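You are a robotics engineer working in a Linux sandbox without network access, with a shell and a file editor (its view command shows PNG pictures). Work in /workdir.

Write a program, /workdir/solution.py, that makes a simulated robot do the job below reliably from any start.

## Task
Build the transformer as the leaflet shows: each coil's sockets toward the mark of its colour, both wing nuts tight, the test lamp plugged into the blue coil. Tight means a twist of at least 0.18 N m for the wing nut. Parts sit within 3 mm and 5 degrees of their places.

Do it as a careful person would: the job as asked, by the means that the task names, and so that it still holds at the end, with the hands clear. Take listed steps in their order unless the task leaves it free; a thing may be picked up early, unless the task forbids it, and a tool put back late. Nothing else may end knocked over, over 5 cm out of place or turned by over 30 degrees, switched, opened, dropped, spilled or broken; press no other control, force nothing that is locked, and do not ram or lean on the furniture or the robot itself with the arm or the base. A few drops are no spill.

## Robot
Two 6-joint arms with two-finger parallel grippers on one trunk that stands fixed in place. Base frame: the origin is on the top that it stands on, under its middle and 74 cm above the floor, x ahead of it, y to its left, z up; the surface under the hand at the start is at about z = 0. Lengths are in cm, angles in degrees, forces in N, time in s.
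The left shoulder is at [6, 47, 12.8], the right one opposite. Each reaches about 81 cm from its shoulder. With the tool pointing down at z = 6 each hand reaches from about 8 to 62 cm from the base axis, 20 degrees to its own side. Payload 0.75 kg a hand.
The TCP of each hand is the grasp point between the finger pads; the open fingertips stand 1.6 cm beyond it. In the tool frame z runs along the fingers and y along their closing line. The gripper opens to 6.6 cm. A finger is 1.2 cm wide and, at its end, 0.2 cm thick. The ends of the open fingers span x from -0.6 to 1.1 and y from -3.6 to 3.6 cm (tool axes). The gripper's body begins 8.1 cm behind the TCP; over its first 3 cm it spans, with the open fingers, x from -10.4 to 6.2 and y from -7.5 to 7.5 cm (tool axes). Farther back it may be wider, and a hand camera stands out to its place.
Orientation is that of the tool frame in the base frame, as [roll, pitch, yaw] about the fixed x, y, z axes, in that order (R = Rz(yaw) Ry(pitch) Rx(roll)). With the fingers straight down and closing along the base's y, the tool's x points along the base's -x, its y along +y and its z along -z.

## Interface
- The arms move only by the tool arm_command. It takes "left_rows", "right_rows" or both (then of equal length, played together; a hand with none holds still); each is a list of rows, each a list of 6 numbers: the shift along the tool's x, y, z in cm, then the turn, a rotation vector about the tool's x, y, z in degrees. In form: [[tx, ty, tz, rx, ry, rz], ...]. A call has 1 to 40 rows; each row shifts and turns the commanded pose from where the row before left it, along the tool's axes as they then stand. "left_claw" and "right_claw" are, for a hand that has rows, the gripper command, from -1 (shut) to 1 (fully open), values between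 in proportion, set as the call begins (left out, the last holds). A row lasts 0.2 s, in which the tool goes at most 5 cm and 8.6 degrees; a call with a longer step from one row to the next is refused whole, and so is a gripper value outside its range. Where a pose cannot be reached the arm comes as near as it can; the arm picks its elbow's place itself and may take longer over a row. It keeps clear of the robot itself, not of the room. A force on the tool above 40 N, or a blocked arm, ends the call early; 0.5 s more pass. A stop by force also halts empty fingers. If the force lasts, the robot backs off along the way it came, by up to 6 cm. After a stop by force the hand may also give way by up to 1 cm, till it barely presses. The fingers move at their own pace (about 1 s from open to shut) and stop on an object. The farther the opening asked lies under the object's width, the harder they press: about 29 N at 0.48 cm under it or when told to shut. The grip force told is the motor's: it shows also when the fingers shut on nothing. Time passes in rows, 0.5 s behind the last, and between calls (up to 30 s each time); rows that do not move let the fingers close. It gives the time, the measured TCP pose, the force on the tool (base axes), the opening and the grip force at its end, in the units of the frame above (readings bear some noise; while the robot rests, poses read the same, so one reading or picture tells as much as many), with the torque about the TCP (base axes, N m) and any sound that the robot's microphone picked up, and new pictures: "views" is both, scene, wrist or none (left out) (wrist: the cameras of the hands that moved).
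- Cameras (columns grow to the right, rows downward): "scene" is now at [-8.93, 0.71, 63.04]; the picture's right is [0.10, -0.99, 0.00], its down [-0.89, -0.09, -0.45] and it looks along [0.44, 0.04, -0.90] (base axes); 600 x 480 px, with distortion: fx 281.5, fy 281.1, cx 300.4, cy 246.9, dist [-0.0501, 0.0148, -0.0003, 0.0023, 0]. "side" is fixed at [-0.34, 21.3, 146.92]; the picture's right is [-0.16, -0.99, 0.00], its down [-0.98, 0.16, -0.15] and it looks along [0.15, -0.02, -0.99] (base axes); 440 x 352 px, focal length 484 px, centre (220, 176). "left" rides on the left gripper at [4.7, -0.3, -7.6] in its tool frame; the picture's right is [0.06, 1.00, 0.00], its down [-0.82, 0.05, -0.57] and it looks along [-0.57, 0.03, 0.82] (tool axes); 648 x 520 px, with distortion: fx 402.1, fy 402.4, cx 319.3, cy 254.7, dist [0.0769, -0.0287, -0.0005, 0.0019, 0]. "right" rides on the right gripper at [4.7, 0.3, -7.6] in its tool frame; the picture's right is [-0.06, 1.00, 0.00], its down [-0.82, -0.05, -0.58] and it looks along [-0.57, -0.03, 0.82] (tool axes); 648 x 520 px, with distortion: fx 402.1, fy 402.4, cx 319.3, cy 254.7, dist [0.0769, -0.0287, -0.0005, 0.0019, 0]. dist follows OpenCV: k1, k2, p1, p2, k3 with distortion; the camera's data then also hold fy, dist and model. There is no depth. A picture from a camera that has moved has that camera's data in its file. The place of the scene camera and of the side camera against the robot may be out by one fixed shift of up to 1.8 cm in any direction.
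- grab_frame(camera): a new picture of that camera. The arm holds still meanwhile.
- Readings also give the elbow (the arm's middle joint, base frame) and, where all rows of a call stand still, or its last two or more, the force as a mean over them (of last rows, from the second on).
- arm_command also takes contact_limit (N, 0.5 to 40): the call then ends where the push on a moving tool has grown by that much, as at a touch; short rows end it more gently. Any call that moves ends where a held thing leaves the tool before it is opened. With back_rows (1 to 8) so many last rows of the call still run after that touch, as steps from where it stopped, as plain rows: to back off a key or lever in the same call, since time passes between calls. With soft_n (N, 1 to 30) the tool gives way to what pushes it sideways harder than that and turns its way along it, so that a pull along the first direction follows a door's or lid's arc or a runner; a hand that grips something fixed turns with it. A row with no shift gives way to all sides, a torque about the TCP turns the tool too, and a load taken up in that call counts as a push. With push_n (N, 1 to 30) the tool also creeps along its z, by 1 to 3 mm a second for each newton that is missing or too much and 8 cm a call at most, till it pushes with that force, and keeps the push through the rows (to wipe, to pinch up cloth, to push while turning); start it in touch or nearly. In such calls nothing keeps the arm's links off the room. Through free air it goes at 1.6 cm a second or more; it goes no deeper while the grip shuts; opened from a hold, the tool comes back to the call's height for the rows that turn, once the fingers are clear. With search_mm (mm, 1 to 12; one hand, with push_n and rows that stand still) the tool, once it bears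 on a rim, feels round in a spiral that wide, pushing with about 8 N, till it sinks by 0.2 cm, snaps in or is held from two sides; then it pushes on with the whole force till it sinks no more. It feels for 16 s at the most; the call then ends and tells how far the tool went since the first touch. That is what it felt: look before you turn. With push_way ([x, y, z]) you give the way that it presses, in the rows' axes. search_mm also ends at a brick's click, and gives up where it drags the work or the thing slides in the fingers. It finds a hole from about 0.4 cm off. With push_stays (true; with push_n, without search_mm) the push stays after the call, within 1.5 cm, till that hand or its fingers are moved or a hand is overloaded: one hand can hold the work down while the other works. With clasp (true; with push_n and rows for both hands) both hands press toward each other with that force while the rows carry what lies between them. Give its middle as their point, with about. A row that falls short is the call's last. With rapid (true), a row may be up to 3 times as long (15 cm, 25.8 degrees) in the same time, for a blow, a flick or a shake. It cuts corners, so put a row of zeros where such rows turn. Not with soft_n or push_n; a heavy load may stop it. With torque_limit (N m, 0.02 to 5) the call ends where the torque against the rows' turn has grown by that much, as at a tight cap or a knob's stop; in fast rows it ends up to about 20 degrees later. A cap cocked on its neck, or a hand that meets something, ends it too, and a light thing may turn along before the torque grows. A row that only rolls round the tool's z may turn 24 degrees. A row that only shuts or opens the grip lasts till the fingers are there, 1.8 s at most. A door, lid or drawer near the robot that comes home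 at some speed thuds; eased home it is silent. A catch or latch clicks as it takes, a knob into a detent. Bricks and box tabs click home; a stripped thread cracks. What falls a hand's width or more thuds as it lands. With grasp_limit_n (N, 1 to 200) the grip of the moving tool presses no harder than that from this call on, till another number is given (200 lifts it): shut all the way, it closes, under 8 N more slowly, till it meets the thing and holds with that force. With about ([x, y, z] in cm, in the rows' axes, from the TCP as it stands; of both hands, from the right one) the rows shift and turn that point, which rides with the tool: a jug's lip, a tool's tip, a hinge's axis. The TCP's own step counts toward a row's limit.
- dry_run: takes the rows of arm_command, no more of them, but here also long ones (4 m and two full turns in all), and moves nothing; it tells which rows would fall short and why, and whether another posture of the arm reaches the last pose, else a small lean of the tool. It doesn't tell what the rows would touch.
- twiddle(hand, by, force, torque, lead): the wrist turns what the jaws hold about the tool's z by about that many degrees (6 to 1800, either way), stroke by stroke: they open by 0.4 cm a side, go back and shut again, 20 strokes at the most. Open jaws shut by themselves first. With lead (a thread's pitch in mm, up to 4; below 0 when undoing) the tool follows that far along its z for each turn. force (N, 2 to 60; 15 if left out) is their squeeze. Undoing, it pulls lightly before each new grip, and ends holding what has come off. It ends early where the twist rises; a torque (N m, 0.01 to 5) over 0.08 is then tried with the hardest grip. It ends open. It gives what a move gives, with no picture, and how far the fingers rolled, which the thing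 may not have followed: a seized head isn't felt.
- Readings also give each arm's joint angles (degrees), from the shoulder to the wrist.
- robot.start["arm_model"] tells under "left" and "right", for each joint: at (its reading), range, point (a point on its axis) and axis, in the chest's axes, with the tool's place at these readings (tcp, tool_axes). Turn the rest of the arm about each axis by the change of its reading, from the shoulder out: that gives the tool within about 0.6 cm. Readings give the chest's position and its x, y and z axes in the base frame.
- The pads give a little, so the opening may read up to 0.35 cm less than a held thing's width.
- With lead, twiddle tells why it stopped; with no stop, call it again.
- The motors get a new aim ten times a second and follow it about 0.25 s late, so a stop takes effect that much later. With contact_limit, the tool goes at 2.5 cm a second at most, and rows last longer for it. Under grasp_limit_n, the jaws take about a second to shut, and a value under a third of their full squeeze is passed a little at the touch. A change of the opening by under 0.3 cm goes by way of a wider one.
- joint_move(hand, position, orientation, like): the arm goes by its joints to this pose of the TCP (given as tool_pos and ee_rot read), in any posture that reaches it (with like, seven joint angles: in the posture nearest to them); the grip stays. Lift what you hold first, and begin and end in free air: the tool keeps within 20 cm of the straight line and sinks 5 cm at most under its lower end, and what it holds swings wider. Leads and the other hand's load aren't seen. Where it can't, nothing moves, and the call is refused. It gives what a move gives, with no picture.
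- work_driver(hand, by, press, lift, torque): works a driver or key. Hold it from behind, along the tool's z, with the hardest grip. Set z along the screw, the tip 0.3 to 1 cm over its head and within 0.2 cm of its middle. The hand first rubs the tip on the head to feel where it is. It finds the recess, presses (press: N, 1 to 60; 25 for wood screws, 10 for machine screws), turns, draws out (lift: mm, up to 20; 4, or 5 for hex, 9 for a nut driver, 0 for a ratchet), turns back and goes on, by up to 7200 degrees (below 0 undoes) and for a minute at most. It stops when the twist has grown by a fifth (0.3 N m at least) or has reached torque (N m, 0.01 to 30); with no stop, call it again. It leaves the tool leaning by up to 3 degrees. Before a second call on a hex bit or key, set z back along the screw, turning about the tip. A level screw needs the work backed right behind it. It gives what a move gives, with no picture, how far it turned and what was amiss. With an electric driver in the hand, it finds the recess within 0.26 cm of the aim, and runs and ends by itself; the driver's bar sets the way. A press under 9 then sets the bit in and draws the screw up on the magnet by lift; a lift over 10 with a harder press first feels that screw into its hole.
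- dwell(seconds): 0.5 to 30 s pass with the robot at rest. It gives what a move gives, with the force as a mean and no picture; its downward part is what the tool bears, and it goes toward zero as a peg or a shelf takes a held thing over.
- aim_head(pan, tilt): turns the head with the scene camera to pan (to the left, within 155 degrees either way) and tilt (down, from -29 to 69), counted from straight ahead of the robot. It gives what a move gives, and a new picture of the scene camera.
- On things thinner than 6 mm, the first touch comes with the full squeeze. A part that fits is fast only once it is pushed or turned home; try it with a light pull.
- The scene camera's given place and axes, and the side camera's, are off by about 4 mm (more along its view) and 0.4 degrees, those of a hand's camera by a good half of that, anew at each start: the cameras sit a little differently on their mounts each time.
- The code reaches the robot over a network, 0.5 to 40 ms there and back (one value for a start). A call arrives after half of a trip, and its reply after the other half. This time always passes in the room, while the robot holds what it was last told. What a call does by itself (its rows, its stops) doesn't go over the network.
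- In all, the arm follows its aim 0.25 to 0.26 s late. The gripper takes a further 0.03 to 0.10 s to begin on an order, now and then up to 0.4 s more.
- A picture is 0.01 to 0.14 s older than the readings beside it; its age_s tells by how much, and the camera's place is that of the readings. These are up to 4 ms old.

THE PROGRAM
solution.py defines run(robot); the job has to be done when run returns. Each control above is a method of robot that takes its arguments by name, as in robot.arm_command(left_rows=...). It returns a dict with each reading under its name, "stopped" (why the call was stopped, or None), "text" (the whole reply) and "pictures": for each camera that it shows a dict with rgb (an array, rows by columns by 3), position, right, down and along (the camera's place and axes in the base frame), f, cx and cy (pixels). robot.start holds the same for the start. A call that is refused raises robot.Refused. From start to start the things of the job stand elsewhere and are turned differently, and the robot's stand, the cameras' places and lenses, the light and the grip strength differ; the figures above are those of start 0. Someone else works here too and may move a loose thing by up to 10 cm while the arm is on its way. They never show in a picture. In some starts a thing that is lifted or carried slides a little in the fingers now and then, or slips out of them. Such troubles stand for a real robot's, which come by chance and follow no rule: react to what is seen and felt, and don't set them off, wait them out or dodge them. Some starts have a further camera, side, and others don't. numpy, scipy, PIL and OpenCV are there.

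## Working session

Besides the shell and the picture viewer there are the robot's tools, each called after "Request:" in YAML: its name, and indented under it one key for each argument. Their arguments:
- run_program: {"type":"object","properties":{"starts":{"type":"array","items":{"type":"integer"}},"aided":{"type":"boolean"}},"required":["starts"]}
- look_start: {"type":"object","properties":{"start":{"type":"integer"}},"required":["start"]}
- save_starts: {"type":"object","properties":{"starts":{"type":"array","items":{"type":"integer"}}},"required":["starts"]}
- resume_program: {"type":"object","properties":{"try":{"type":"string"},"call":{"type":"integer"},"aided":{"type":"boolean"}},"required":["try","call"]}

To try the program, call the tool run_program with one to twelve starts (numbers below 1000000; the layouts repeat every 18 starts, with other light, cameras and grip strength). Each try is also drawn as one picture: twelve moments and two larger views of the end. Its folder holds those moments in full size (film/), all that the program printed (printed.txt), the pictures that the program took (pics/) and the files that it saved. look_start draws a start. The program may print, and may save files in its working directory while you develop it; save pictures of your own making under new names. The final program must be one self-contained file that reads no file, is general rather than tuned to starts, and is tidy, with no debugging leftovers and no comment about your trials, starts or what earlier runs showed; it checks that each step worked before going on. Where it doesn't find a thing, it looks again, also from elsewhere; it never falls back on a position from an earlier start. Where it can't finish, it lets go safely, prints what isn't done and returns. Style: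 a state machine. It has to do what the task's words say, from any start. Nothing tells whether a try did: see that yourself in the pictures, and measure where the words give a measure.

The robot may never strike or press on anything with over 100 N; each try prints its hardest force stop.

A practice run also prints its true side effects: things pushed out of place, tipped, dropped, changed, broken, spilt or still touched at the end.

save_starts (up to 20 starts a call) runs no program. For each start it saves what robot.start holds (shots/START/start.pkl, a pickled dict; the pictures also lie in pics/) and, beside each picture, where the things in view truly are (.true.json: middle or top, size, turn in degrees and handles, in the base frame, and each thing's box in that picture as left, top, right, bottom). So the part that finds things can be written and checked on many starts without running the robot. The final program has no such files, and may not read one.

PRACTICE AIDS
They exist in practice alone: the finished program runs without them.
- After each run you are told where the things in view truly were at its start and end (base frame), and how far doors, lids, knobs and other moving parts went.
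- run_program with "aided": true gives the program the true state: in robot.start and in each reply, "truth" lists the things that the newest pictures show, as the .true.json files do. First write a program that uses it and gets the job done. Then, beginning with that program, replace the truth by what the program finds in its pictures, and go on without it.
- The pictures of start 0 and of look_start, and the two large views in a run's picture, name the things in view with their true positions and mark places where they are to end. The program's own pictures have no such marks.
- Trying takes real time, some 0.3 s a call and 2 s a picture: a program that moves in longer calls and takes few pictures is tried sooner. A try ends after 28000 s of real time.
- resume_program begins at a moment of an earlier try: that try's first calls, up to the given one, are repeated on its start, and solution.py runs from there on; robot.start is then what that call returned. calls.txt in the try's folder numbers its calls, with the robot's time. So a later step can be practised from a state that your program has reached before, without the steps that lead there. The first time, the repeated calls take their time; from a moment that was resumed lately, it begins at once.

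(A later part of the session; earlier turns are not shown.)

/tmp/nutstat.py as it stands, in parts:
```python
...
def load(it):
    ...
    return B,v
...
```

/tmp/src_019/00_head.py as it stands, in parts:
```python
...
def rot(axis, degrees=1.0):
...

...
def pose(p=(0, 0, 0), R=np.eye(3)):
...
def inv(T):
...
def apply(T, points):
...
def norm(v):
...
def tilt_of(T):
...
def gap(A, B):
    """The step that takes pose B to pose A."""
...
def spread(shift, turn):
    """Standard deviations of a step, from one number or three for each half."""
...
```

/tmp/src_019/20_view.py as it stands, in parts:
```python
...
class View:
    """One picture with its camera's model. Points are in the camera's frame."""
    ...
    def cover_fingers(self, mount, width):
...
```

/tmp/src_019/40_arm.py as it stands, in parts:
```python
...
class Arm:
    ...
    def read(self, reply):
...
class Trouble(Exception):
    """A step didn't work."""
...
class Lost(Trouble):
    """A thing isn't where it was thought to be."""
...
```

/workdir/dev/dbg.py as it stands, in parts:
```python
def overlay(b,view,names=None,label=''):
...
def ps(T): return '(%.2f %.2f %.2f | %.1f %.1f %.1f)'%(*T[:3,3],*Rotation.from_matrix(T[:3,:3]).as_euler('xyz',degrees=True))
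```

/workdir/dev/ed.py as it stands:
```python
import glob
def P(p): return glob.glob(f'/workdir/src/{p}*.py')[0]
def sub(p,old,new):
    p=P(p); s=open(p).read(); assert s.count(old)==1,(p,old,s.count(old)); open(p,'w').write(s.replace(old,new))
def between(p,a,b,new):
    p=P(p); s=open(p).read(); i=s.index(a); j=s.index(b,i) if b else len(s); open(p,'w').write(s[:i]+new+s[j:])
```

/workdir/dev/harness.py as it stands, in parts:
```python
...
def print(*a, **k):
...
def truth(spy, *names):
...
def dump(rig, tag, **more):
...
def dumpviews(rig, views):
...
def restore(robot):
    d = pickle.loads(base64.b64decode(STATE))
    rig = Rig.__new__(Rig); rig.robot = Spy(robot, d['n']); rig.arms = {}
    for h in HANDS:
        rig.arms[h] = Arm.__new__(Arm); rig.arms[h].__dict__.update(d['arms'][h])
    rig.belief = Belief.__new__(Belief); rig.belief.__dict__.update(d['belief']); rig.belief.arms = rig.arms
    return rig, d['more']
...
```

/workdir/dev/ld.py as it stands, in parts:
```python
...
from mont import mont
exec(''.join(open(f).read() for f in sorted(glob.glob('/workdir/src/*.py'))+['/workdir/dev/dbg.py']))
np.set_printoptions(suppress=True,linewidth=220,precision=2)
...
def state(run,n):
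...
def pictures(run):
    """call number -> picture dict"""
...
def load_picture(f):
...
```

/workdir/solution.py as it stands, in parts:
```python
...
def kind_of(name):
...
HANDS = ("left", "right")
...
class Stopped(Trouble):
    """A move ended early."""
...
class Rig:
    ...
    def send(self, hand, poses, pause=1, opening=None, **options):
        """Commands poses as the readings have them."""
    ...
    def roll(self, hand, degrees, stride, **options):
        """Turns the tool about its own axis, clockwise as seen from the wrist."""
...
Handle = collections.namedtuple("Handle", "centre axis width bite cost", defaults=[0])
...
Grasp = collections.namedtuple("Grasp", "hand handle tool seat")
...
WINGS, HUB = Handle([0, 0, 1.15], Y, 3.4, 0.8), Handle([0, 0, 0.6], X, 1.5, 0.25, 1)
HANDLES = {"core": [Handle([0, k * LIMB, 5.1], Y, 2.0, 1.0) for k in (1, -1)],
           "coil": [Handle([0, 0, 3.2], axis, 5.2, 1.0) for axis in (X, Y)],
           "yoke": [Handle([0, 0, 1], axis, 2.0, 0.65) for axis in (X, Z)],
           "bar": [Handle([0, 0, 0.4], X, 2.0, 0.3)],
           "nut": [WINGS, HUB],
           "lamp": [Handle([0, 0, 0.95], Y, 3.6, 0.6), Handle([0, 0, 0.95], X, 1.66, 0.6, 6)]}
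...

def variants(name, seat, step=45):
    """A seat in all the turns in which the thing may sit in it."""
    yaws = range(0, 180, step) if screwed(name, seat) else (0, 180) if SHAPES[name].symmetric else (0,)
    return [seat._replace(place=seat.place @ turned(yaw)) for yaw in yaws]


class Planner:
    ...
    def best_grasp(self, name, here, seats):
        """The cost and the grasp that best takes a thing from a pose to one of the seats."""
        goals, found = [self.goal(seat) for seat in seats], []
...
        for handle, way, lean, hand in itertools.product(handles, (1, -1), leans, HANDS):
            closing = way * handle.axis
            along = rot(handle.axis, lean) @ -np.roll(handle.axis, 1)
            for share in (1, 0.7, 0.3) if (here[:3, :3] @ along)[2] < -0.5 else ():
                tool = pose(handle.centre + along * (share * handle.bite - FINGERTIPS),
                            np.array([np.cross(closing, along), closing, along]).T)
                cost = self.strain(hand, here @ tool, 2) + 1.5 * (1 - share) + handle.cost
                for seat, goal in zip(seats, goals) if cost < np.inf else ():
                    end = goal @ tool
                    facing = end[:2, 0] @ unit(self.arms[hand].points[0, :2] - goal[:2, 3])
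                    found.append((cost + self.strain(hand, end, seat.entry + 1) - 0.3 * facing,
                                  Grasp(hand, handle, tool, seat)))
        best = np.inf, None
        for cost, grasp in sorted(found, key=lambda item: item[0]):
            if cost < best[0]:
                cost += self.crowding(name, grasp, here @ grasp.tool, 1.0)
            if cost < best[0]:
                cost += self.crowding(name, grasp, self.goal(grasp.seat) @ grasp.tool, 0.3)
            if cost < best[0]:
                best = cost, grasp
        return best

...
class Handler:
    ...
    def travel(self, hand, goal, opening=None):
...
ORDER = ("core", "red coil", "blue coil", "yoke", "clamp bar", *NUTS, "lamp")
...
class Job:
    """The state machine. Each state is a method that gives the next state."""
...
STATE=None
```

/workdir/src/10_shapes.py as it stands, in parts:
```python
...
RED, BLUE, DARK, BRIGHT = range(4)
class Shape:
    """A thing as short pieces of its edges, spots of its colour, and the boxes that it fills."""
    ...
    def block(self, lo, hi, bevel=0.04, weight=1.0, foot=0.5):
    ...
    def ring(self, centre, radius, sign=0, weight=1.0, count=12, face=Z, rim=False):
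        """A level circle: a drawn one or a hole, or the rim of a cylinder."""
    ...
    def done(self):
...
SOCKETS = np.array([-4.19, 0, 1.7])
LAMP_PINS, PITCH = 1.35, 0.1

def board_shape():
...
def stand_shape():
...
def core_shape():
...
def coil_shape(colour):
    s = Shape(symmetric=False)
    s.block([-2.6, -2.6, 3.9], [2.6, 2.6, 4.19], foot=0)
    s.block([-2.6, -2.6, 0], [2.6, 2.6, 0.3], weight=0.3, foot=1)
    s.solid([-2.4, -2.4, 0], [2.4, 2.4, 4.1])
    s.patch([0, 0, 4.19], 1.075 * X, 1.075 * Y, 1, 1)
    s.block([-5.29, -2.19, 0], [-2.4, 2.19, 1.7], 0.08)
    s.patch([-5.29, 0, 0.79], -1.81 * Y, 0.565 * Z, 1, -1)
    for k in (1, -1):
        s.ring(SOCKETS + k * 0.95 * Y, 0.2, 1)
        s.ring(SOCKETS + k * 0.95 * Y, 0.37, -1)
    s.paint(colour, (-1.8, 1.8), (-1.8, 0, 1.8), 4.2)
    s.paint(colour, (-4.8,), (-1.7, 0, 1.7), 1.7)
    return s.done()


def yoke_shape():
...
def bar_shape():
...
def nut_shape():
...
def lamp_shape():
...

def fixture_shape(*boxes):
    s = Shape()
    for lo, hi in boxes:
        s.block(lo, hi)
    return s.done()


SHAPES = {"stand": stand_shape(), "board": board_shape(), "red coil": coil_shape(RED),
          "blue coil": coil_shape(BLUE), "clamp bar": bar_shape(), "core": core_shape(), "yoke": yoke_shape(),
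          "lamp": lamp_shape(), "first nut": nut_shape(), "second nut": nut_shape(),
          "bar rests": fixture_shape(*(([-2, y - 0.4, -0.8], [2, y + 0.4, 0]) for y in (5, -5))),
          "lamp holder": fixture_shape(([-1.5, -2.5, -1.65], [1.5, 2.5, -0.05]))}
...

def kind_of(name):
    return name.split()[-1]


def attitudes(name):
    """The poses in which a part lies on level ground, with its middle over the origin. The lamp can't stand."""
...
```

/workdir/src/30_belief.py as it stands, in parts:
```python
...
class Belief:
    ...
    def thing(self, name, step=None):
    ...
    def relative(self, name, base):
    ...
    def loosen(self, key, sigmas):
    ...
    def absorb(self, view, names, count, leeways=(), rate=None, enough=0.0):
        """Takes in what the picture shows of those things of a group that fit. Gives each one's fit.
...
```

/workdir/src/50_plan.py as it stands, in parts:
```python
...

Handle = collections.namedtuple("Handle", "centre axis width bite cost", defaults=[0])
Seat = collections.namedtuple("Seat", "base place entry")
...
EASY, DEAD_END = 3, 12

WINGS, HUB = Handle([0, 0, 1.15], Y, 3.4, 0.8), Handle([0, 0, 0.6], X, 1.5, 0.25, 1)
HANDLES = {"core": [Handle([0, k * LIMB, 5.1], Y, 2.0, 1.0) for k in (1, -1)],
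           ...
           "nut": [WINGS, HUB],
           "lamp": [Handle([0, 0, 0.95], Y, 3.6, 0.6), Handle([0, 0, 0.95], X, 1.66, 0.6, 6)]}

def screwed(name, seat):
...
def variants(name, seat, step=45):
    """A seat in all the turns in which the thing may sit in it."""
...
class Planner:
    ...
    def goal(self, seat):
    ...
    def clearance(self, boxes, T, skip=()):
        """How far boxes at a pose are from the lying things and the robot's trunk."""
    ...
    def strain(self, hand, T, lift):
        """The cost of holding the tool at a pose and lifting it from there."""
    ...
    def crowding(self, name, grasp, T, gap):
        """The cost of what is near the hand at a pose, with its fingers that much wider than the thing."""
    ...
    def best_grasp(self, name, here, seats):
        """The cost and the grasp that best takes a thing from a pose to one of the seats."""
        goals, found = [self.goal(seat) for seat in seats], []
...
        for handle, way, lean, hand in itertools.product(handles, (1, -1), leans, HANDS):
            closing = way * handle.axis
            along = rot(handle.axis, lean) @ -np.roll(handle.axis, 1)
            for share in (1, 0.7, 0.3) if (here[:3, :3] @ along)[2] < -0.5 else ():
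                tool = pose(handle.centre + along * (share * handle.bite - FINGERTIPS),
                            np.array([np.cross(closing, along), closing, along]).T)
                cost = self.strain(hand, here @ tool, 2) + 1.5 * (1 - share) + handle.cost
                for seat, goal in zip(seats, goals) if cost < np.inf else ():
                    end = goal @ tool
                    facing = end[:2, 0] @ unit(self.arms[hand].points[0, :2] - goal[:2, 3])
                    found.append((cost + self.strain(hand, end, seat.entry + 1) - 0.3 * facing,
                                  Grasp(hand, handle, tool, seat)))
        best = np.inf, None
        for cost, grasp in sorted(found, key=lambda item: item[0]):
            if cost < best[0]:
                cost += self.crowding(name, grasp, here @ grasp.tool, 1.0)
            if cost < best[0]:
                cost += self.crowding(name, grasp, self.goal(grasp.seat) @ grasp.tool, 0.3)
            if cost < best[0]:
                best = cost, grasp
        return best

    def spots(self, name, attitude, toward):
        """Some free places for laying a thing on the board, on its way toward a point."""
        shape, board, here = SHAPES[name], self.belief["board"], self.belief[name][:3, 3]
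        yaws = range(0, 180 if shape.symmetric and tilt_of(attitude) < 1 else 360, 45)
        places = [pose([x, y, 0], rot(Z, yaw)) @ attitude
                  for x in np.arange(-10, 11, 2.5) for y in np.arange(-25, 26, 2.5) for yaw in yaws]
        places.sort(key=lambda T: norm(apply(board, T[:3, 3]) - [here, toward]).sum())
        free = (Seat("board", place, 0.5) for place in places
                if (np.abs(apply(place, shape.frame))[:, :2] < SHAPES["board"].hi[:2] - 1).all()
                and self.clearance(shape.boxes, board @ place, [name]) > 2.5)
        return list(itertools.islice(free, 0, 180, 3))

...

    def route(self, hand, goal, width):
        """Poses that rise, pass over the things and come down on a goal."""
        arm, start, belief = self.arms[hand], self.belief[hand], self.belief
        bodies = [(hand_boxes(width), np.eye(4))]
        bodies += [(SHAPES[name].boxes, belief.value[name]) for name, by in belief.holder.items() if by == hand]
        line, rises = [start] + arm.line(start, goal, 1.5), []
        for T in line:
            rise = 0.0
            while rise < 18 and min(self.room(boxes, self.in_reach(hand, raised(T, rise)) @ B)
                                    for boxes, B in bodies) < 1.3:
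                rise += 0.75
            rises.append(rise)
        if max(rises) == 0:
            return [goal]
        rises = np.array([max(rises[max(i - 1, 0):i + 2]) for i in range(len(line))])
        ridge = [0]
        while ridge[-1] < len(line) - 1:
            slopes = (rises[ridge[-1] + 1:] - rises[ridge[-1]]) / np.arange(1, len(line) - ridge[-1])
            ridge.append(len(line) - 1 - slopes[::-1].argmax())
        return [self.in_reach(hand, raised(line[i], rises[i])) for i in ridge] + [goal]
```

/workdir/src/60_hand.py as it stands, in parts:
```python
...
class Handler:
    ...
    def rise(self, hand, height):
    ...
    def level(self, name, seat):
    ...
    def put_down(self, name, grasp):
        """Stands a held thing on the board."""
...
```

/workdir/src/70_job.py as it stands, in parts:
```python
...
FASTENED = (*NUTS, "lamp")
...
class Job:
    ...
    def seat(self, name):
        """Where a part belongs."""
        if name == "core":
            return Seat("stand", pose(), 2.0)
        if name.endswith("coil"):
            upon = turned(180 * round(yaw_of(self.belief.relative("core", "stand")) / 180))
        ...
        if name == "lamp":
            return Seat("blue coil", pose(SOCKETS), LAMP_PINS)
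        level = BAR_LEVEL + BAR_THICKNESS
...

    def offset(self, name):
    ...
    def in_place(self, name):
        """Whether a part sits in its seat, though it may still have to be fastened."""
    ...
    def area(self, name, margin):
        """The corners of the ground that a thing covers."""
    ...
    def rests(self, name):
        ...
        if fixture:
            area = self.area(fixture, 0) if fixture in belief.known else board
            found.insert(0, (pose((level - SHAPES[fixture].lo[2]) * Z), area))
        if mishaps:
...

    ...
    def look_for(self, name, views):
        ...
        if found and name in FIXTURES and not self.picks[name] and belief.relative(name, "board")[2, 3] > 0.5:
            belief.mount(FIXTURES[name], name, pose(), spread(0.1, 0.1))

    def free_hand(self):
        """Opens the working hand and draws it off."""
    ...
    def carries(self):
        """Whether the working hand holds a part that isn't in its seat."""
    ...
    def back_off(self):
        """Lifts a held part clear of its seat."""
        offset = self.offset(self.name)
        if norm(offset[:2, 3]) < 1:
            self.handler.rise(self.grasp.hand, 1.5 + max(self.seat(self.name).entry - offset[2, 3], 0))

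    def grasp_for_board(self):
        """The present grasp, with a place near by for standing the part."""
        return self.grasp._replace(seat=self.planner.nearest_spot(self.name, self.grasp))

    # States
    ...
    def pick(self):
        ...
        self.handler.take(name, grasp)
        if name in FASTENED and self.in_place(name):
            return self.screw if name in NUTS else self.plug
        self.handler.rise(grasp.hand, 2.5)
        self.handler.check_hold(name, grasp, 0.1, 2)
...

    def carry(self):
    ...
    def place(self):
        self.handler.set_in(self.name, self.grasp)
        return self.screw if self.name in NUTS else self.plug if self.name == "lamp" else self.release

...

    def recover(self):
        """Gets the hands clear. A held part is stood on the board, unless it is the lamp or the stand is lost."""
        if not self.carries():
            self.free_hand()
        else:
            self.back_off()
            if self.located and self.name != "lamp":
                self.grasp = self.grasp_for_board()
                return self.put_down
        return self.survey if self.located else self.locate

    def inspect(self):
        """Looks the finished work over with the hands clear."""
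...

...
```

```bash
cd /workdir; grep -n "lamp" runs/019_start6/dev.txt | tail -22 | cut -c1-220; python - <<'E'
import json,glob
d=json.load(open(sorted(glob.glob('/workdir/shots/6/pics/*scene*.true.json'))[0]))
for t in d if isinstance(d,list) else d['things']: print({k:v for k,v in t.items() if k not in('box',)})
E
```

```text
785:   TRUE test lamp [22.1, -27.5, 6.2] -91.0 1 [3.7, 8.7]
787:== STATE 476 place lamp
789:     held {'lamp': array([ 0.9, 41.9])}
790:  #478 look right stand 0.91/65 red coil 0.72/111 blue coil 0.76/116 clamp bar 0.74/19 yoke 0.81/8 first nut 0.72/17 | lamp (0.15 0.01 1.95 | -179.9 10.0 0.2)
796:     held {'lamp': array([ 0.89, 41.9 ])}
797:  #484 look right stand 0.91/56 red coil 0.74/83 blue coil 0.67/108 clamp bar 0.74/19 yoke 0.80/11 first nut 0.67/11 | lamp (0.15 0.01 1.95 | -179.9 10.1 0.2)
815:     held {'lamp': array([ 0.9, 41.9])}
816:  #496 look right stand 0.80/61 red coil 0.79/50 blue coil 0.51/70 clamp bar 0.66/11 yoke 0.82/12 | lamp (0.15 0.01 1.95 | -179.9 10.1 0.2)
818:   TRUE test lamp [22.4, -5.7, 7.7] 89.0 2 [5.2, 10.2]
820:== STATE 496 plug lamp
823:     held {'lamp': array([ 0.89, 41.9 ])}
824:  #498 look right stand 0.77/63 red coil 0.79/48 blue coil 0.53/68 clamp bar 0.74/9 yoke 0.88/12 | lamp (0.15 0.01 1.95 | -179.8 10.1 0.2)
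829:  #502 look right stand 0.77/53 red coil 0.73/126 blue coil 0.73/85 clamp bar 0.76/31 core 0.67/9 yoke 0.72/14 first nut 0.61/66 lamp 0.89/51
830:   TRUE test lamp [22.5, -5.7, 7.7] 89.0 0 [5.2, 10.1]
832:== STATE 502 confirm lamp
833:== STATE 502 choose lamp
834:== STATE 502 inspect lamp
837:  #507 look scene stand 0.62/196 red coil 0.65/140 blue coil 0.70/80 clamp bar 0.75/61 core 0.56/13 yoke 0.70/21 lamp 0.77/51 first nut 0.57/76 second nut 0.60/59
838:  #507 look right stand 0.68/138 red coil 0.81/107 blue coil 0.77/62 clamp bar 0.74/48 yoke 0.57/12 lamp 0.67/49 first nut 0.64/69 second nut 0.55/78
839:  #507 look left stand 0.56/152 red coil 0.75/120 blue coil 0.78/52 clamp bar 0.79/45 yoke 0.50/21 lamp 0.75/38 first nut 0.47/63 second nut 0.65/77
840:     support {'stand': 0.32, 'red coil': 0.86, 'blue coil': 0.48, 'clamp bar': 0.55, 'core': 0.02, 'yoke': 0.11, 'lamp': 0.84, 'first nut': 0.44, 'second nut': 0.55} 
841:== STATE 507 finish lamp
{'name': 'iron core', 'centre': [35.6, 19.5, 4.6], 'size': [9.4, 2.0, 7.2], 'yaw': -90.0, 'tilt': 0, 'foot_top_z': [1.0, 8.2]}
{'name': 'red coil', 'centre': [24.5, 22.8, 3.1], 'size': [5.2, 7.9, 4.2], 'yaw': -82.0, 'tilt': 0, 'foot_top_z': [1.0, 5.2]}
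{'name': 'blue coil', 'centre': [24.8, 14.1, 3.1], 'size': [5.2, 7.9, 4.2], 'yaw': -96.0, 'tilt': 0, 'foot_top_z': [1.0, 5.2]}
{'name': 'iron yoke', 'centre': [38.4, -27.5, 2.0], 'size': [9.4, 2.0, 2.0], 'yaw': -4.0, 'tilt': 0, 'foot_top_z': [1.0, 3.0]}
{'name': 'clamp bar', 'centre': [29.8, -22.5, 2.2], 'size': [18.0, 2.0, 0.8], 'yaw': -90.0, 'tilt': 0, 'foot_top_z': [1.8, 2.6]}
{'name': 'wing nut', 'centre': [20.9, -16.0, 2.0], 'size': [3.4, 1.6, 2.0], 'yaw': -160.0, 'tilt': 0, 'foot_top_z': [1.0, 3.0]}
{'name': 'wing nut', 'centre': [23.3, -21.2, 2.0], 'size': [3.4, 1.6, 2.0], 'yaw': -160.0, 'tilt': 0, 'foot_top_z': [1.0, 3.0]}
{'name': 'test lamp', 'centre': [22.1, -27.5, 3.8], 'size': [3.6, 1.7, 4.9], 'yaw': -90.0, 'tilt': 0, 'foot_top_z': [1.3, 6.2]}
{'name': 'core stand', 'centre': [25.3, -2.0, 7.2], 'size': [20.0, 12.5, 12.4], 'yaw': -90.0, 'tilt': 0, 'foot_top_z': [1.0, 13.4]}
{'name': 'grey work board', 'centre': [30.6, -2.0, 1.3], 'size': [60.0, 26.0, 2.6], 'yaw': -90.0, 'tilt': 0, 'foot_top_z': [0.0, 2.6]}
{'name': 'red banana plug', 'centre': [22.0, 36.0, 0.6], 'size': [1.2, 1.2, 5.4], 'yaw': 94.0, 'tilt': 90, 'foot_top_z': [0.0, 1.2]}
{'name': 'red patch lead', 'centre': [37.0, 38.0, 0.2], 'corners': [[24.5, 36.0, 0.6], [48.0, 36.7, 0.2], [48.2, 39.5, 0.2], [24.5, 40.0, 0.6]], 'top_z': 0.6}
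{'name': 'knurled nut', 'centre': [21.9, -44.5, 1.7], 'size': [2.5, 2.5, 1.4], 'yaw': 180.0, 'tilt': 0, 'foot_top_z': [1.0, 2.4]}
{'name': 'red banana plug', 'centre': [22.0, 40.0, 0.6], 'size': [1.2, 1.2, 5.4], 'yaw': 117.0, 'tilt': 90, 'foot_top_z': [0.0, 1.2]}
{'name': 'transformer leaflet', 'centre': [60.6, 36.5, 13.3], 'size': [42.0, 19.3, 26.5], 'yaw': -90.0, 'tilt': 0, 'foot_top_z': [0.0, 26.5]}
{'name': 'yellow banana plug', 'centre': [22.0, 42.4, 0.6], 'size': [1.2, 1.2, 5.4], 'yaw': -95.0, 'tilt': 90, 'foot_top_z': [0.0, 1.2]}
```

```bash
cd /workdir; python - <<'E'
exec(open('/workdir/dev/ld.py').read())
P=pictures('019_start6'); print({k:v.split('/')[-1] for k,v in P.items() if k>460})
ims=[cv2.imread(P[k])[::-1,::-1] for k in P if 470<k<=476]
print(len(ims))
cv2.imwrite('/tmp/h.png',np.concatenate([cv2.resize(i,None,fx=1.4,fy=1.4,interpolation=cv2.INTER_CUBIC) for i in ims[-2:]],1))
E
```

```text
{465: '508_left.png', 468: '511_right.png', 470: '514_right.png', 476: '520_right.png', 478: '522_right.png', 484: '528_right.png', 496: '540_right.png', 498: '542_right.png', 502: '546_right.png', 505: '550_left.png', 506: '551_right.png', 507: '552_scene.png'}
1
```

View /tmp/h.png

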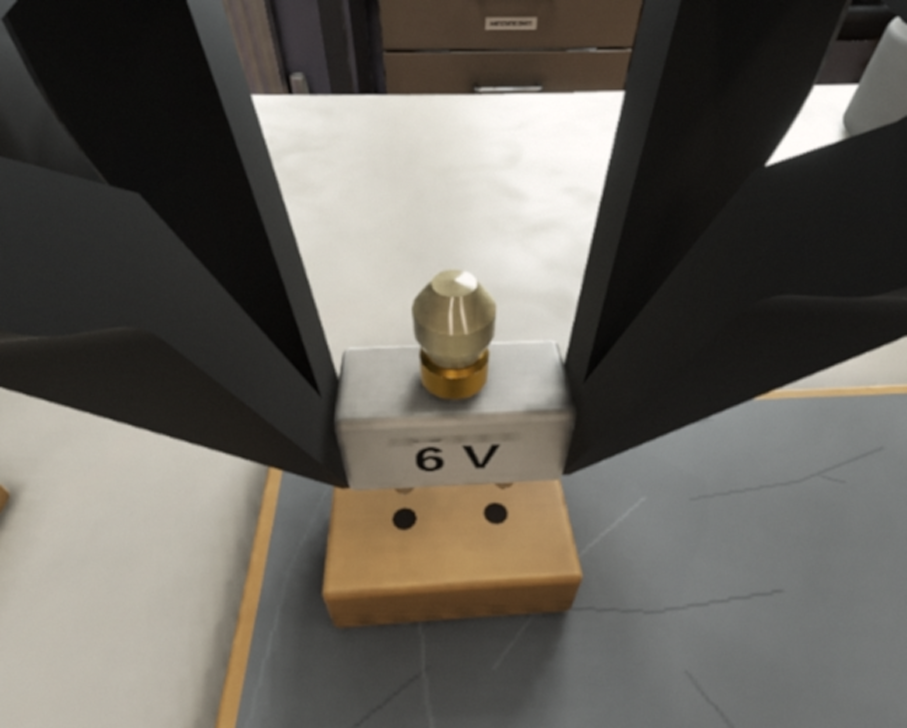

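```bash
cd /workdir; pkill -f plantest; cat > /tmp/t2.py <<'E'
exec(open('/workdir/dev/ld.py').read())
import re
DEBUG=lambda *a:None
def holder(a,b,bev,r):
    s=Shape(0.35); s.block([-a,-b,-1.65],[a,b,-0.05],bev)
    for k in (1,-1): s.ring([0,k*0.95,-0.05],r,1,1.5)
    return s.done()
data=[]
for run in ['019_start6','019_start0','019_start19','019_start9']:
    txt=open(glob.glob(f'/workdir/runs/{run}*')[0]+'/dev.txt').read()
    n=int(re.findall(r'== STATE (\d+) place lamp',txt)[0]); rig=state(run,n); P=pictures(run)
    v=View('right',load_picture(P[n])); v.cover_fingers(rig.belief.value['right','mount'],rig.arms['right'].width); data.append((run,n,v))
def fit(p,save=False):
    SHAPES['lamp holder']=holder(*p); out=[]; ims=[]
    for run,n,v in data:
        B=state(run,n).belief; T0=B['lamp holder']; B.loosen('lamp holder',spread(0.2,1))
        f=B.absorb(v,['lamp holder'],5)['lamp holder']; out.append(f[0])
        if save: print(f,ps(inv(T0)@B['lamp holder']),ps(B.relative('lamp','lamp holder'))); ims.append(overlay(B,v)[350:1000,350:1000])
    if save: cv2.imwrite('/tmp/h.png',np.concatenate(ims[:3],1))
    return np.mean(out)
p=[1.5,2.5,0.1,0.24]; best=fit(p)
for st in (0.1,0.05,0.025):
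    for it in range(3):
        for i in range(4):
            for sg in (1,-1):
                q=list(p); q[i]+=sg*st*(1 if i<2 else 0.5)
                if q[i]>0 and (f:=fit(q))>best: best,p=f,q
    print(p,best)
fit(p,True)
E
OPENBLAS_NUM_THREADS=1 python /tmp/t2.py
```

```text
[1.5, 2.5, 0.25, 0.24] 0.9450716309308131
[1.55, 2.5, 0.275, 0.24] 0.9468795381639014
[1.55, 2.5, 0.28750000000000003, 0.24] 0.9468845063277732
(np.float64(0.9301661880233801), np.float64(44.400000000000006)) (-0.09 0.11 0.12 | -0.4 0.7 -0.8) (0.03 0.06 2.25 | 0.8 -2.4 -1.0)
(np.float64(0.9531865933173761), np.float64(44.400000000000006)) (0.02 0.01 0.12 | -0.3 0.4 -0.7) (-0.06 0.04 2.32 | 0.9 -2.2 -0.1)
(np.float64(0.956186258309596), np.float64(44.400000000000006)) (0.05 0.03 0.14 | -0.2 0.8 -0.5) (-0.10 -0.07 2.34 | 0.4 -2.3 -0.0)
(np.float64(0.9479989856607407), np.float64(44.400000000000006)) (0.10 0.02 0.11 | -0.4 0.5 -1.0) (0.13 -0.03 2.50 | 1.1 -2.2 -0.3)
```

View /tmp/h.png

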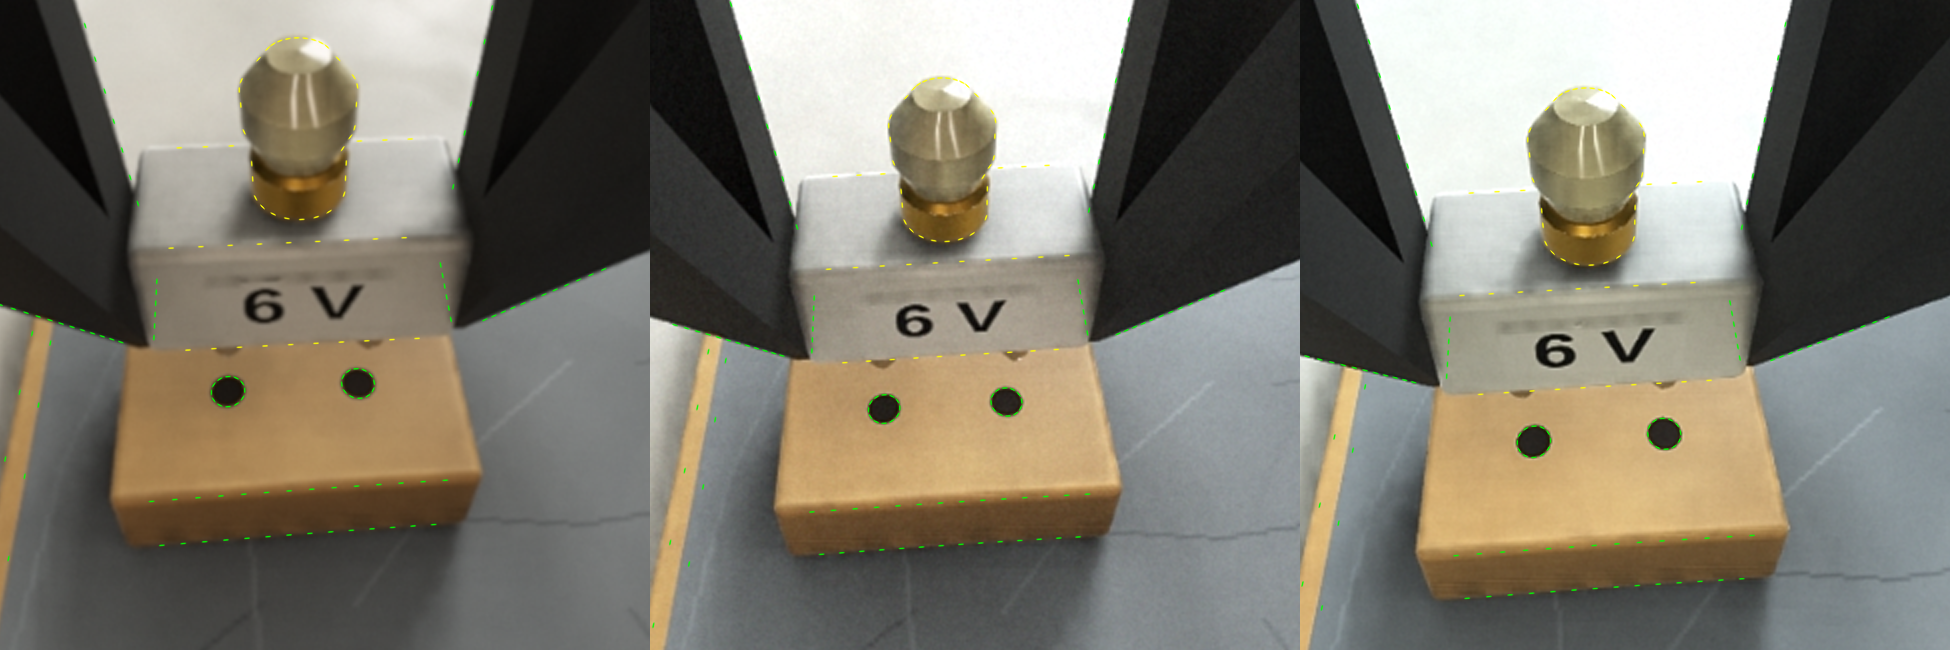

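```bash
cd /workdir && cat > /tmp/e1.py <<'E'
from ed import *
between('10','def fixture_shape','def kind_of','''def rests_shape():
    s = Shape()
    for y in (5, -5):
        s.block([-2, y - 0.4, -0.8], [2, y + 0.4, 0])
    return s.done()


def holder_shape():
    s = Shape()
    s.block([-1.5, -2.5, -1.65], [1.5, 2.5, -0.05], 0.1)
    for k in (1, -1):
        s.ring([0, k * PIN, -0.05], 0.24, 1, 1.5)
    return s.done()


SHAPES = {"stand": stand_shape(), "board": board_shape(), "bar rests": rests_shape(), "lamp holder": holder_shape(),
          "red coil": coil_shape(RED), "blue coil": coil_shape(BLUE), "clamp bar": bar_shape(), "core": core_shape(),
          "yoke": yoke_shape(), "lamp": lamp_shape(), "first nut": nut_shape(), "second nut": nut_shape()}
NUTS = ("first nut", "second nut")
PARTS = ("red coil", "blue coil", "clamp bar", "core", "yoke", "lamp", *NUTS)
FIXTURES = {"clamp bar": "bar rests", "lamp": "lamp holder"}
SCENERY = ("board", "bar rests")

# How each kind of part may lie once it has fallen over; the nearer to being set up again, the earlier.
# A nut that is let go at its first slant rights itself.
TOPPLED = {"core": [rot(Y, 90)], "bar": [], "yoke": [rot(X, 90), rot(Y, 90)],
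           "coil": [rot(X, 90), rot(X, -90), rot(Y, 90), rot(Y, 180)],
           "nut": [rot(Y, 34), rot(Y, 90), rot(Y, 124), rot(Y, 180)],
           "lamp": [rot(Y, 90), rot(X, 90), rot(X, 130)]}


''')
sub('10','LAMP_PINS, PITCH = 1.35, 0.1','PIN, PIN_LENGTH = 0.95, 1.35')
sub('10','''        s.ring(SOCKETS + k * 0.95 * Y, 0.2, 1)
        s.ring(SOCKETS + k * 0.95 * Y, 0.37, -1)''','''        s.ring(SOCKETS + k * PIN * Y, 0.2, 1)
        s.ring(SOCKETS + k * PIN * Y, 0.37, -1)''')
sub('70','pose(SOCKETS), LAMP_PINS)','pose(SOCKETS), PIN_LENGTH)')
sub('50','"centre axis width bite cost", defaults=[0])','"centre axis width bite")')
sub('50','1.5, 0.25, 1)','1.5, 0.25)')
sub('50','1.66, 0.6, 6)','1.66, 0.6)')
sub('50','+ handle.cost','+ (handle is HUB)')
between('50','    def spots(','    def route(','''    def spots(self, name, toward):
        """Lists of free places for leaving a thing on its way toward a point, one list for each attitude."""
        shape, board, here = SHAPES[name], self.belief["board"], self.belief[name][:3, 3]
        if name == "lamp" and "lamp holder" in self.belief.known:
            yield [Seat("lamp holder", pose(), PIN_LENGTH)]
        for attitude in attitudes(name):
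            yaws = range(0, 180 if shape.symmetric and tilt_of(attitude) < 1 else 360, 45)
            places = [pose([x, y, 0], rot(Z, yaw)) @ attitude
                      for x in np.arange(-10, 11, 2.5) for y in np.arange(-25, 26, 2.5) for yaw in yaws]
            places.sort(key=lambda T: norm(apply(board, T[:3, 3]) - [here, toward]).sum())
            free = (Seat("board", place, 0.5) for place in places
                    if (np.abs(apply(place, shape.frame))[:, :2] < SHAPES["board"].hi[:2] - 1).all()
                    and self.clearance(shape.boxes, board @ place, [name]) > 2.5)
            yield list(itertools.islice(free, 0, 180, 3))

    def next_grasp(self, name, seat):
        """The grasp that takes a thing to its seat, or else to a place and an attitude that are nearer to that."""
        here, goals = self.belief[name], variants(name, seat)
        best = self.best_grasp(name, here, goals)
        for spots in self.spots(name, self.goal(seat)[:3, 3]) if best[0] > EASY else ():
            for spot in spots:
                cost, grasp = self.best_grasp(name, here, variants(name, spot))
                if cost + 2 < best[0]:
                    cost += 2 + min(self.best_grasp(name, self.goal(spot), goals)[0], DEAD_END)
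                    best = min(best, (cost, grasp), key=lambda way: way[0])
            if best[1]:
                break
            goals = [turn for spot in spots[::4] for turn in variants(name, spot)] + goals
        if not best[1]:
            raise Lost(name, "seems to lie where no grasp takes it to its place")
        return best[1]

    def nearest_spot(self, name, grasp):
        """A place for leaving a held thing."""
        def cost(seat):
            T = self.goal(seat) @ inv(self.belief.value[name])
            swing = abs(gap(T, self.belief[grasp.hand])[5])
            return self.strain(grasp.hand, T, 2) + self.crowding(name, grasp, T, 1.0) + swing / 180

        for spots in self.spots(name, self.belief[name][:3, 3]):
            seat = min((turn for spot in spots for turn in variants(name, spot)), key=cost, default=None)
            if seat and cost(seat) < np.inf:
                return seat
        raise Trouble(f"there is no place to leave the {name}")

''')
sub('70','''            area = self.area(fixture, 0) if fixture in belief.known else board
            found.insert(0, (pose((level - SHAPES[fixture].lo[2]) * Z), area))''','''            found.insert(0, (pose((level - SHAPES[fixture].lo[2]) * Z), board))''')
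sub('70','pose(), spread(0.1, 0.1))','pose(), spread([0.1, 0.1, 0.02], [0.1, 0.1, 1.5]))')
sub('70','''        return self.screw if self.name in NUTS else self.plug if self.name == "lamp" else self.release''',
'''        return self.fastening() or self.release''')
sub('70','''        if name in FASTENED and self.in_place(name):
            return self.screw if name in NUTS else self.plug
''','''        if self.in_place(name) and self.fastening():
            return self.fastening()
''')
sub('70','''    def grasp_for_board(self):
        """The present grasp, with a place near by for standing the part."""
        return self.grasp._replace(seat=self.planner.nearest_spot(self.name, self.grasp))
''','''    def divert(self):
        """Sends a held part to a place near by instead of its seat."""
        self.back_off()
        self.grasp = self.grasp._replace(seat=self.planner.nearest_spot(self.name, self.grasp))

    def fastening(self):
        """The state that fastens the held part in the place that it is taken to, if it needs one."""
        if screwed(self.name, self.grasp.seat):
            return self.screw
        return self.plug if self.grasp.seat.base == "blue coil" else None
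''')
between('70','    def recover(self','    def inspect','''    def recover(self):
        """Gets the hands clear. A held part is left near by, unless the stand has to be found first."""
        if not self.carries():
            self.free_hand()
        elif self.located:
            self.divert()
            return self.carry
        else:
            self.back_off()
        return self.survey if self.located else self.locate

''')
sub('70','''                self.back_off()
                self.handler.put_down(self.name, self.grasp_for_board())
''','''                self.divert()
                self.carry()()
''')
sub('70','''        offset = self.offset(self.name)
        if norm(offset[:2, 3]) < 1:
            self.handler.rise(self.grasp.hand, 1.5 + max(self.seat(self.name).entry - offset[2, 3], 0))
''','''        seat = self.grasp.seat
        if norm(gap(self.belief[self.name], self.planner.goal(seat))[:2]) < 1:
            self.handler.rise(self.grasp.hand, 1.5 + max(seat.entry - self.handler.level(self.name, seat), 0))
''')
E
PYTHONPATH=dev python /tmp/e1.py; grep -n "PITCH\|LAMP_PINS" src/*.py; export OPENBLAS_NUM_THREADS=1; (timeout 300 python /tmp/plantest.py 1 core lamp > /tmp/p0.txt 2>&1 &); timeout 400 python /tmp/plantest.py 0 lamp; cat /tmp/p0.txt
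```

```text
lamp att0 (-11 15 y-31): [r Y 0/0 ->board 90 7s] [r Y 40/50 ->lamp holder 0 0s]
lamp att0 (7 14 y1): [l Y 0/0 ->board 90 6s] [r Y 40/50 ->lamp holder 0 0s]
lamp att0 (7 -19 y-97): [r Y 40/50 ->blue coil 0 0s]
lamp att1 (-6 14 y-165): [r X 50/40 ->lamp holder 0 0s]
lamp att1 (11 7 y-126): [l X 0/0 ->board 90 8s] [r Y 40/50 ->lamp holder 0 0s]
lamp att1 (2 -4 y49): [r X 50/40 ->lamp holder 0 0s]
lamp att2 (-7 15 y-77): [r X 20/20 ->board 90 8s] [r Y 0/0 ->board 90 7s] [r Y 40/50 ->lamp holder 0 0s]
lamp att2 (-6 18 y21): [l X 10/50 ->board 90 9s] [r Y 40/50 ->lamp holder 0 0s]
lamp att2 (5 -11 y19): [r X 30/10 ->board 90 8s] [r Y 40/50 ->blue coil 0 0s]
core att0 (-9 11 y-166): [r Y 0/0 ->stand 0 0s]
core att0 (9 10 y-165): [l Y 0/0 ->stand 0 0s]
core att0 (6 5 y-30): [l Y 0/0 ->stand 0 0s]
core att1 (-6 0 y165): [l Y 20/20 ->board 90 5s] [l Y 40/50 ->stand 0 0s]
core att1 (11 16 y170): [l Y 0/0 ->board 90 7s] [l Y 40/50 ->stand 0 0s]
core att1 (13 -16 y174): [r Y 40/50 ->stand 0 2s]
lamp att0 (-11 9 y-29): [r Y 0/0 ->board 90 7s] [r Y 40/50 ->lamp holder 0 0s]
lamp att0 (7 18 y-122): [l Y 0/0 ->board 90 5s] [r Y 40/50 ->lamp holder 0 0s]
lamp att0 (6 -18 y-63): [r Y 40/50 ->blue coil 0 0s]
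lamp att1 (-8 -6 y114): [l X 0/0 ->board 90 8s] [r Y 40/50 ->lamp holder 0 0s]
lamp att1 (3 -16 y143): [l X 50/40 ->lamp holder 0 0s]
lamp att1 (4 5 y155): [l X 50/40 ->lamp holder 0 0s]
lamp att2 (-7 -11 y-85): [l X 10/30 ->board 90 7s] [r Y 40/50 ->lamp holder 0 0s]
lamp att2 (3 -17 y135): [r X 30/10 ->board 90 9s] [r Y 40/50 ->lamp holder 0 0s]
```

```bash
cd /workdir && cat > /tmp/e1.py <<'E'
from ed import *
sub('50','''        handles, leans = ([WINGS], [0]) if screwed(name, seats[0]) else (HANDLES[kind_of(name)], range(0, 360, 10))
        for handle, way, lean, hand in itertools.product(handles, (1, -1), leans, HANDS):
            closing = way * handle.axis
            along = rot(handle.axis, lean) @ -np.roll(handle.axis, 1)
''','''        for handle, lean, way, hand in itertools.product(*grips(name, seats[0]), (1, -1), HANDS):
            closing, along = way * handle.axis, rot(handle.axis, lean) @ (X if handle.axis is Z else -Z)
''')
sub('50','''def variants(name''','''def plugged(seat):
    return seat.base == "blue coil"


def grips(name, seat):
    """The handles, and the leans about their axes, with which a part can be brought into a seat."""
    if screwed(name, seat):
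        return [WINGS], [0]
    return HANDLES[kind_of(name)], range(-20, 21, 10) if plugged(seat) else range(-180, 180, 10)


def variants(name''')
sub('70','return self.plug if self.grasp.seat.base == "blue coil" else None','return self.plug if plugged(self.grasp.seat) else None')
E
PYTHONPATH=dev python /tmp/e1.py
sed -i "s/rig.belief.arms = rig.arms$/rig.belief.arms = rig.arms; rig.heard = ''; rig.belief.__dict__.setdefault('ghosts', [])/" dev/harness.py
cat > dev/job.py <<'E'
VICTIMS = {}
SEED = 0
def inject(rig, job):
    rng = np.random.default_rng([SEED, int(abs(rig.arms['left'].reading[:3, 3]).sum() * 1000)])
    victims = [n for n in ORDER if rng.random() < VICTIMS.get(n, 0)]; print('victims', victims)
    H = job.handler; travel, send, armed = H.travel, rig.send, []
    def my_travel(hand, goal, opening=None):
        if job.name in victims and rig.belief.holder.get(job.name) == hand:
            victims.remove(job.name); armed.append(1)
        return travel(hand, goal, opening)
    def my_send(hand, poses, pause=1, opening=None, **o):
        if not armed: return send(hand, poses, pause, opening, **o)
        armed.clear(); k = int(rng.uniform(0, 0.85) * len(poses)); w = rig.arms[hand].width
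        if k: send(hand, poses[:k], 0)
        print('DROP', job.name, ps(rig.belief[job.name]), k, len(poses))
        send(hand, poses[k:k + 1], 1, min(w + 1.2, 6.6)); send(hand, [], 4, 0)
        rig.arms[hand].command = rig.arms[hand].reading
        raise Stopped('injected drop')
    H.travel, rig.send = my_travel, my_send
def main(rig, more):
    global Rig
    R = Rig; Rig = lambda r: rig; job = Job(rig.robot); Rig = R
    def hook(state):
        if isinstance(state, list):
            if job.mishaps[job.name]: truth(rig.robot, job.name)
            return dumpviews(rig, state) or ''
        d = {k: v for k, v in job.__dict__.items() if k not in ('rig', 'handler', 'robot', 'belief', 'planner', 'hook', 'grasp')}
        g = job.grasp and (job.grasp.hand, tuple(job.grasp.handle), job.grasp.tool, tuple(job.grasp.seat))
        if state.__name__ in ('confirm', 'recover', 'place', 'put_down', 'screw', 'release', 'tighten', 'plug'): truth(rig.robot, job.name, 'stand')
        dump(rig, '%s %s' % (state.__name__, job.name), job=d, grasp=g, state=state.__name__)
    job.hook = hook
    state = job.locate
    if more:
        job.__dict__.update(more['job']); g = more['grasp']; state = getattr(job, more['state'])
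        job.grasp = g and Grasp(g[0], Handle(*g[1]), g[2], Seat(*g[3]))
    inject(rig, job)
    job.run(state)
E
cat > dev/mk.py <<'E'
#!/usr/bin/env python
"""mk.py tail [run call]: dev build (env X = extra code); mk.py final"""
import sys,glob,base64,os
src=''.join(open(f).read()+'\n\n' for f in sorted(glob.glob('/workdir/src/*.py'))).rstrip()+'\n'
import re
src=re.sub(r'\n{4,}','\n\n\n',src)
if sys.argv[1]=='final': src=re.sub(r'(?m)^ *DEBUG\(.*\n','',src)
else:
    state=None
    if len(sys.argv)>2: state=base64.b64encode(open(glob.glob(f'/workdir/runs/{sys.argv[2]}*/s{int(sys.argv[3]):04d}.pkl')[0],'rb').read())
    src+=open('/workdir/dev/dbg.py').read()+open('/workdir/dev/harness.py').read()+open(f'/workdir/dev/{sys.argv[1]}.py').read()+f'\nSTATE={state!r}\n'+os.environ.get('X','')+'\n'
compile(src,'s','exec'); open('/workdir/solution.py','w').write(src); print(len(src.split('\n')),'lines')
E
grep -n "STATE.*pick lamp" runs/019_start6/dev.txt runs/019_start0/dev.txt; X="VICTIMS={'lamp':1}" python dev/mk.py job 019_start6 465; ls runs/019_start6 | head -3; tail -3 runs/019_start6/calls.txt
```

```text
runs/019_start6/dev.txt:771:== STATE 465 pick lamp
runs/019_start0/dev.txt:776:== STATE 470 pick lamp
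1959 lines
calls.txt
dev.txt
film
505 752.6 s grab_frame
506 752.6 s grab_frame
507 752.6 s grab_frame
```

Request:
resume_program:
  try: "019_start6"
  call: 465
  aided: true

```text
start 6: the program ran to its end; ended at 866 s after 146 calls; force stops 0; side effects: none; picture: runs/021_start6/film.png
truly, at the start (base frame, cm): iron core middle [35.6, 19.5, 4.6], turned -90.0 degrees; red coil middle [24.5, 22.8, 3.1], turned -82.0 degrees; blue coil middle [24.8, 14.1, 3.1], turned -96.0 degrees; iron yoke middle [38.4, -27.5, 2.0], turned -4.0 degrees; clamp bar middle [29.8, -22.5, 2.2], turned -90.0 degrees; wing nut middle [20.9, -16.0, 2.0], turned -160.0 degrees; wing nut middle [23.3, -21.2, 2.0], turned -160.0 degrees; test lamp middle [22.1, -27.5, 3.8], turned -90.0 degrees; core stand middle [25.3, -2.0, 7.2], turned -90.0 degrees; grey work board middle [30.6, -2.0, 1.3], turned -90.0 degrees; red banana plug middle [22.0, 36.0, 0.6], turned 94.0 degrees; red patch lead middle [37.0, 38.0, 0.2]; knurled nut middle [21.9, -44.5, 1.7], turned 180.0 degrees; red banana plug middle [22.0, 40.0, 0.6], turned 117.0 degrees; transformer leaflet middle [60.6, 36.5, 13.3], turned -90.0 degrees; yellow banana plug middle [22.0, 42.4, 0.6], turned -95.0 degrees
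truly, at the end (base frame, cm): iron core middle [26.7, -2.0, 6.4], turned -90.0 degrees; red coil middle [25.3, 1.6, 6.9], turned -89.0 degrees; blue coil middle [25.4, -5.8, 6.9], turned -89.0 degrees; iron yoke middle [26.7, -2.0, 10.4], turned 90.0 degrees; clamp bar middle [26.5, -2.1, 11.8], turned 90.0 degrees; wing nut middle [26.6, 5.8, 13.2], turned -164.0 degrees; wing nut middle [26.6, -9.8, 13.2], turned 107.0 degrees; test lamp middle [22.5, -5.8, 7.7], turned 91.0 degrees; red banana plug middle [22.0, 36.0, 0.6], turned 94.0 degrees; red patch lead middle [37.0, 38.0, 0.2]; knurled nut middle [21.9, -44.5, 1.7], turned 180.0 degrees; red banana plug middle [22.0, 40.0, 0.6], turned 117.0 degrees; yellow banana plug middle [22.0, 42.4, 0.6], turned -95.0 degrees; yellow patch lead middle [37.0, 44.4, 0.2]; yellow banana plug middle [22.0, 46.4, 0.6], turned 91.0 degrees; black banana plug middle [22.0, 48.8, 0.6], turned 112.0 degrees
Trouble at the lamp: injected drop.
The transformer is built.
```

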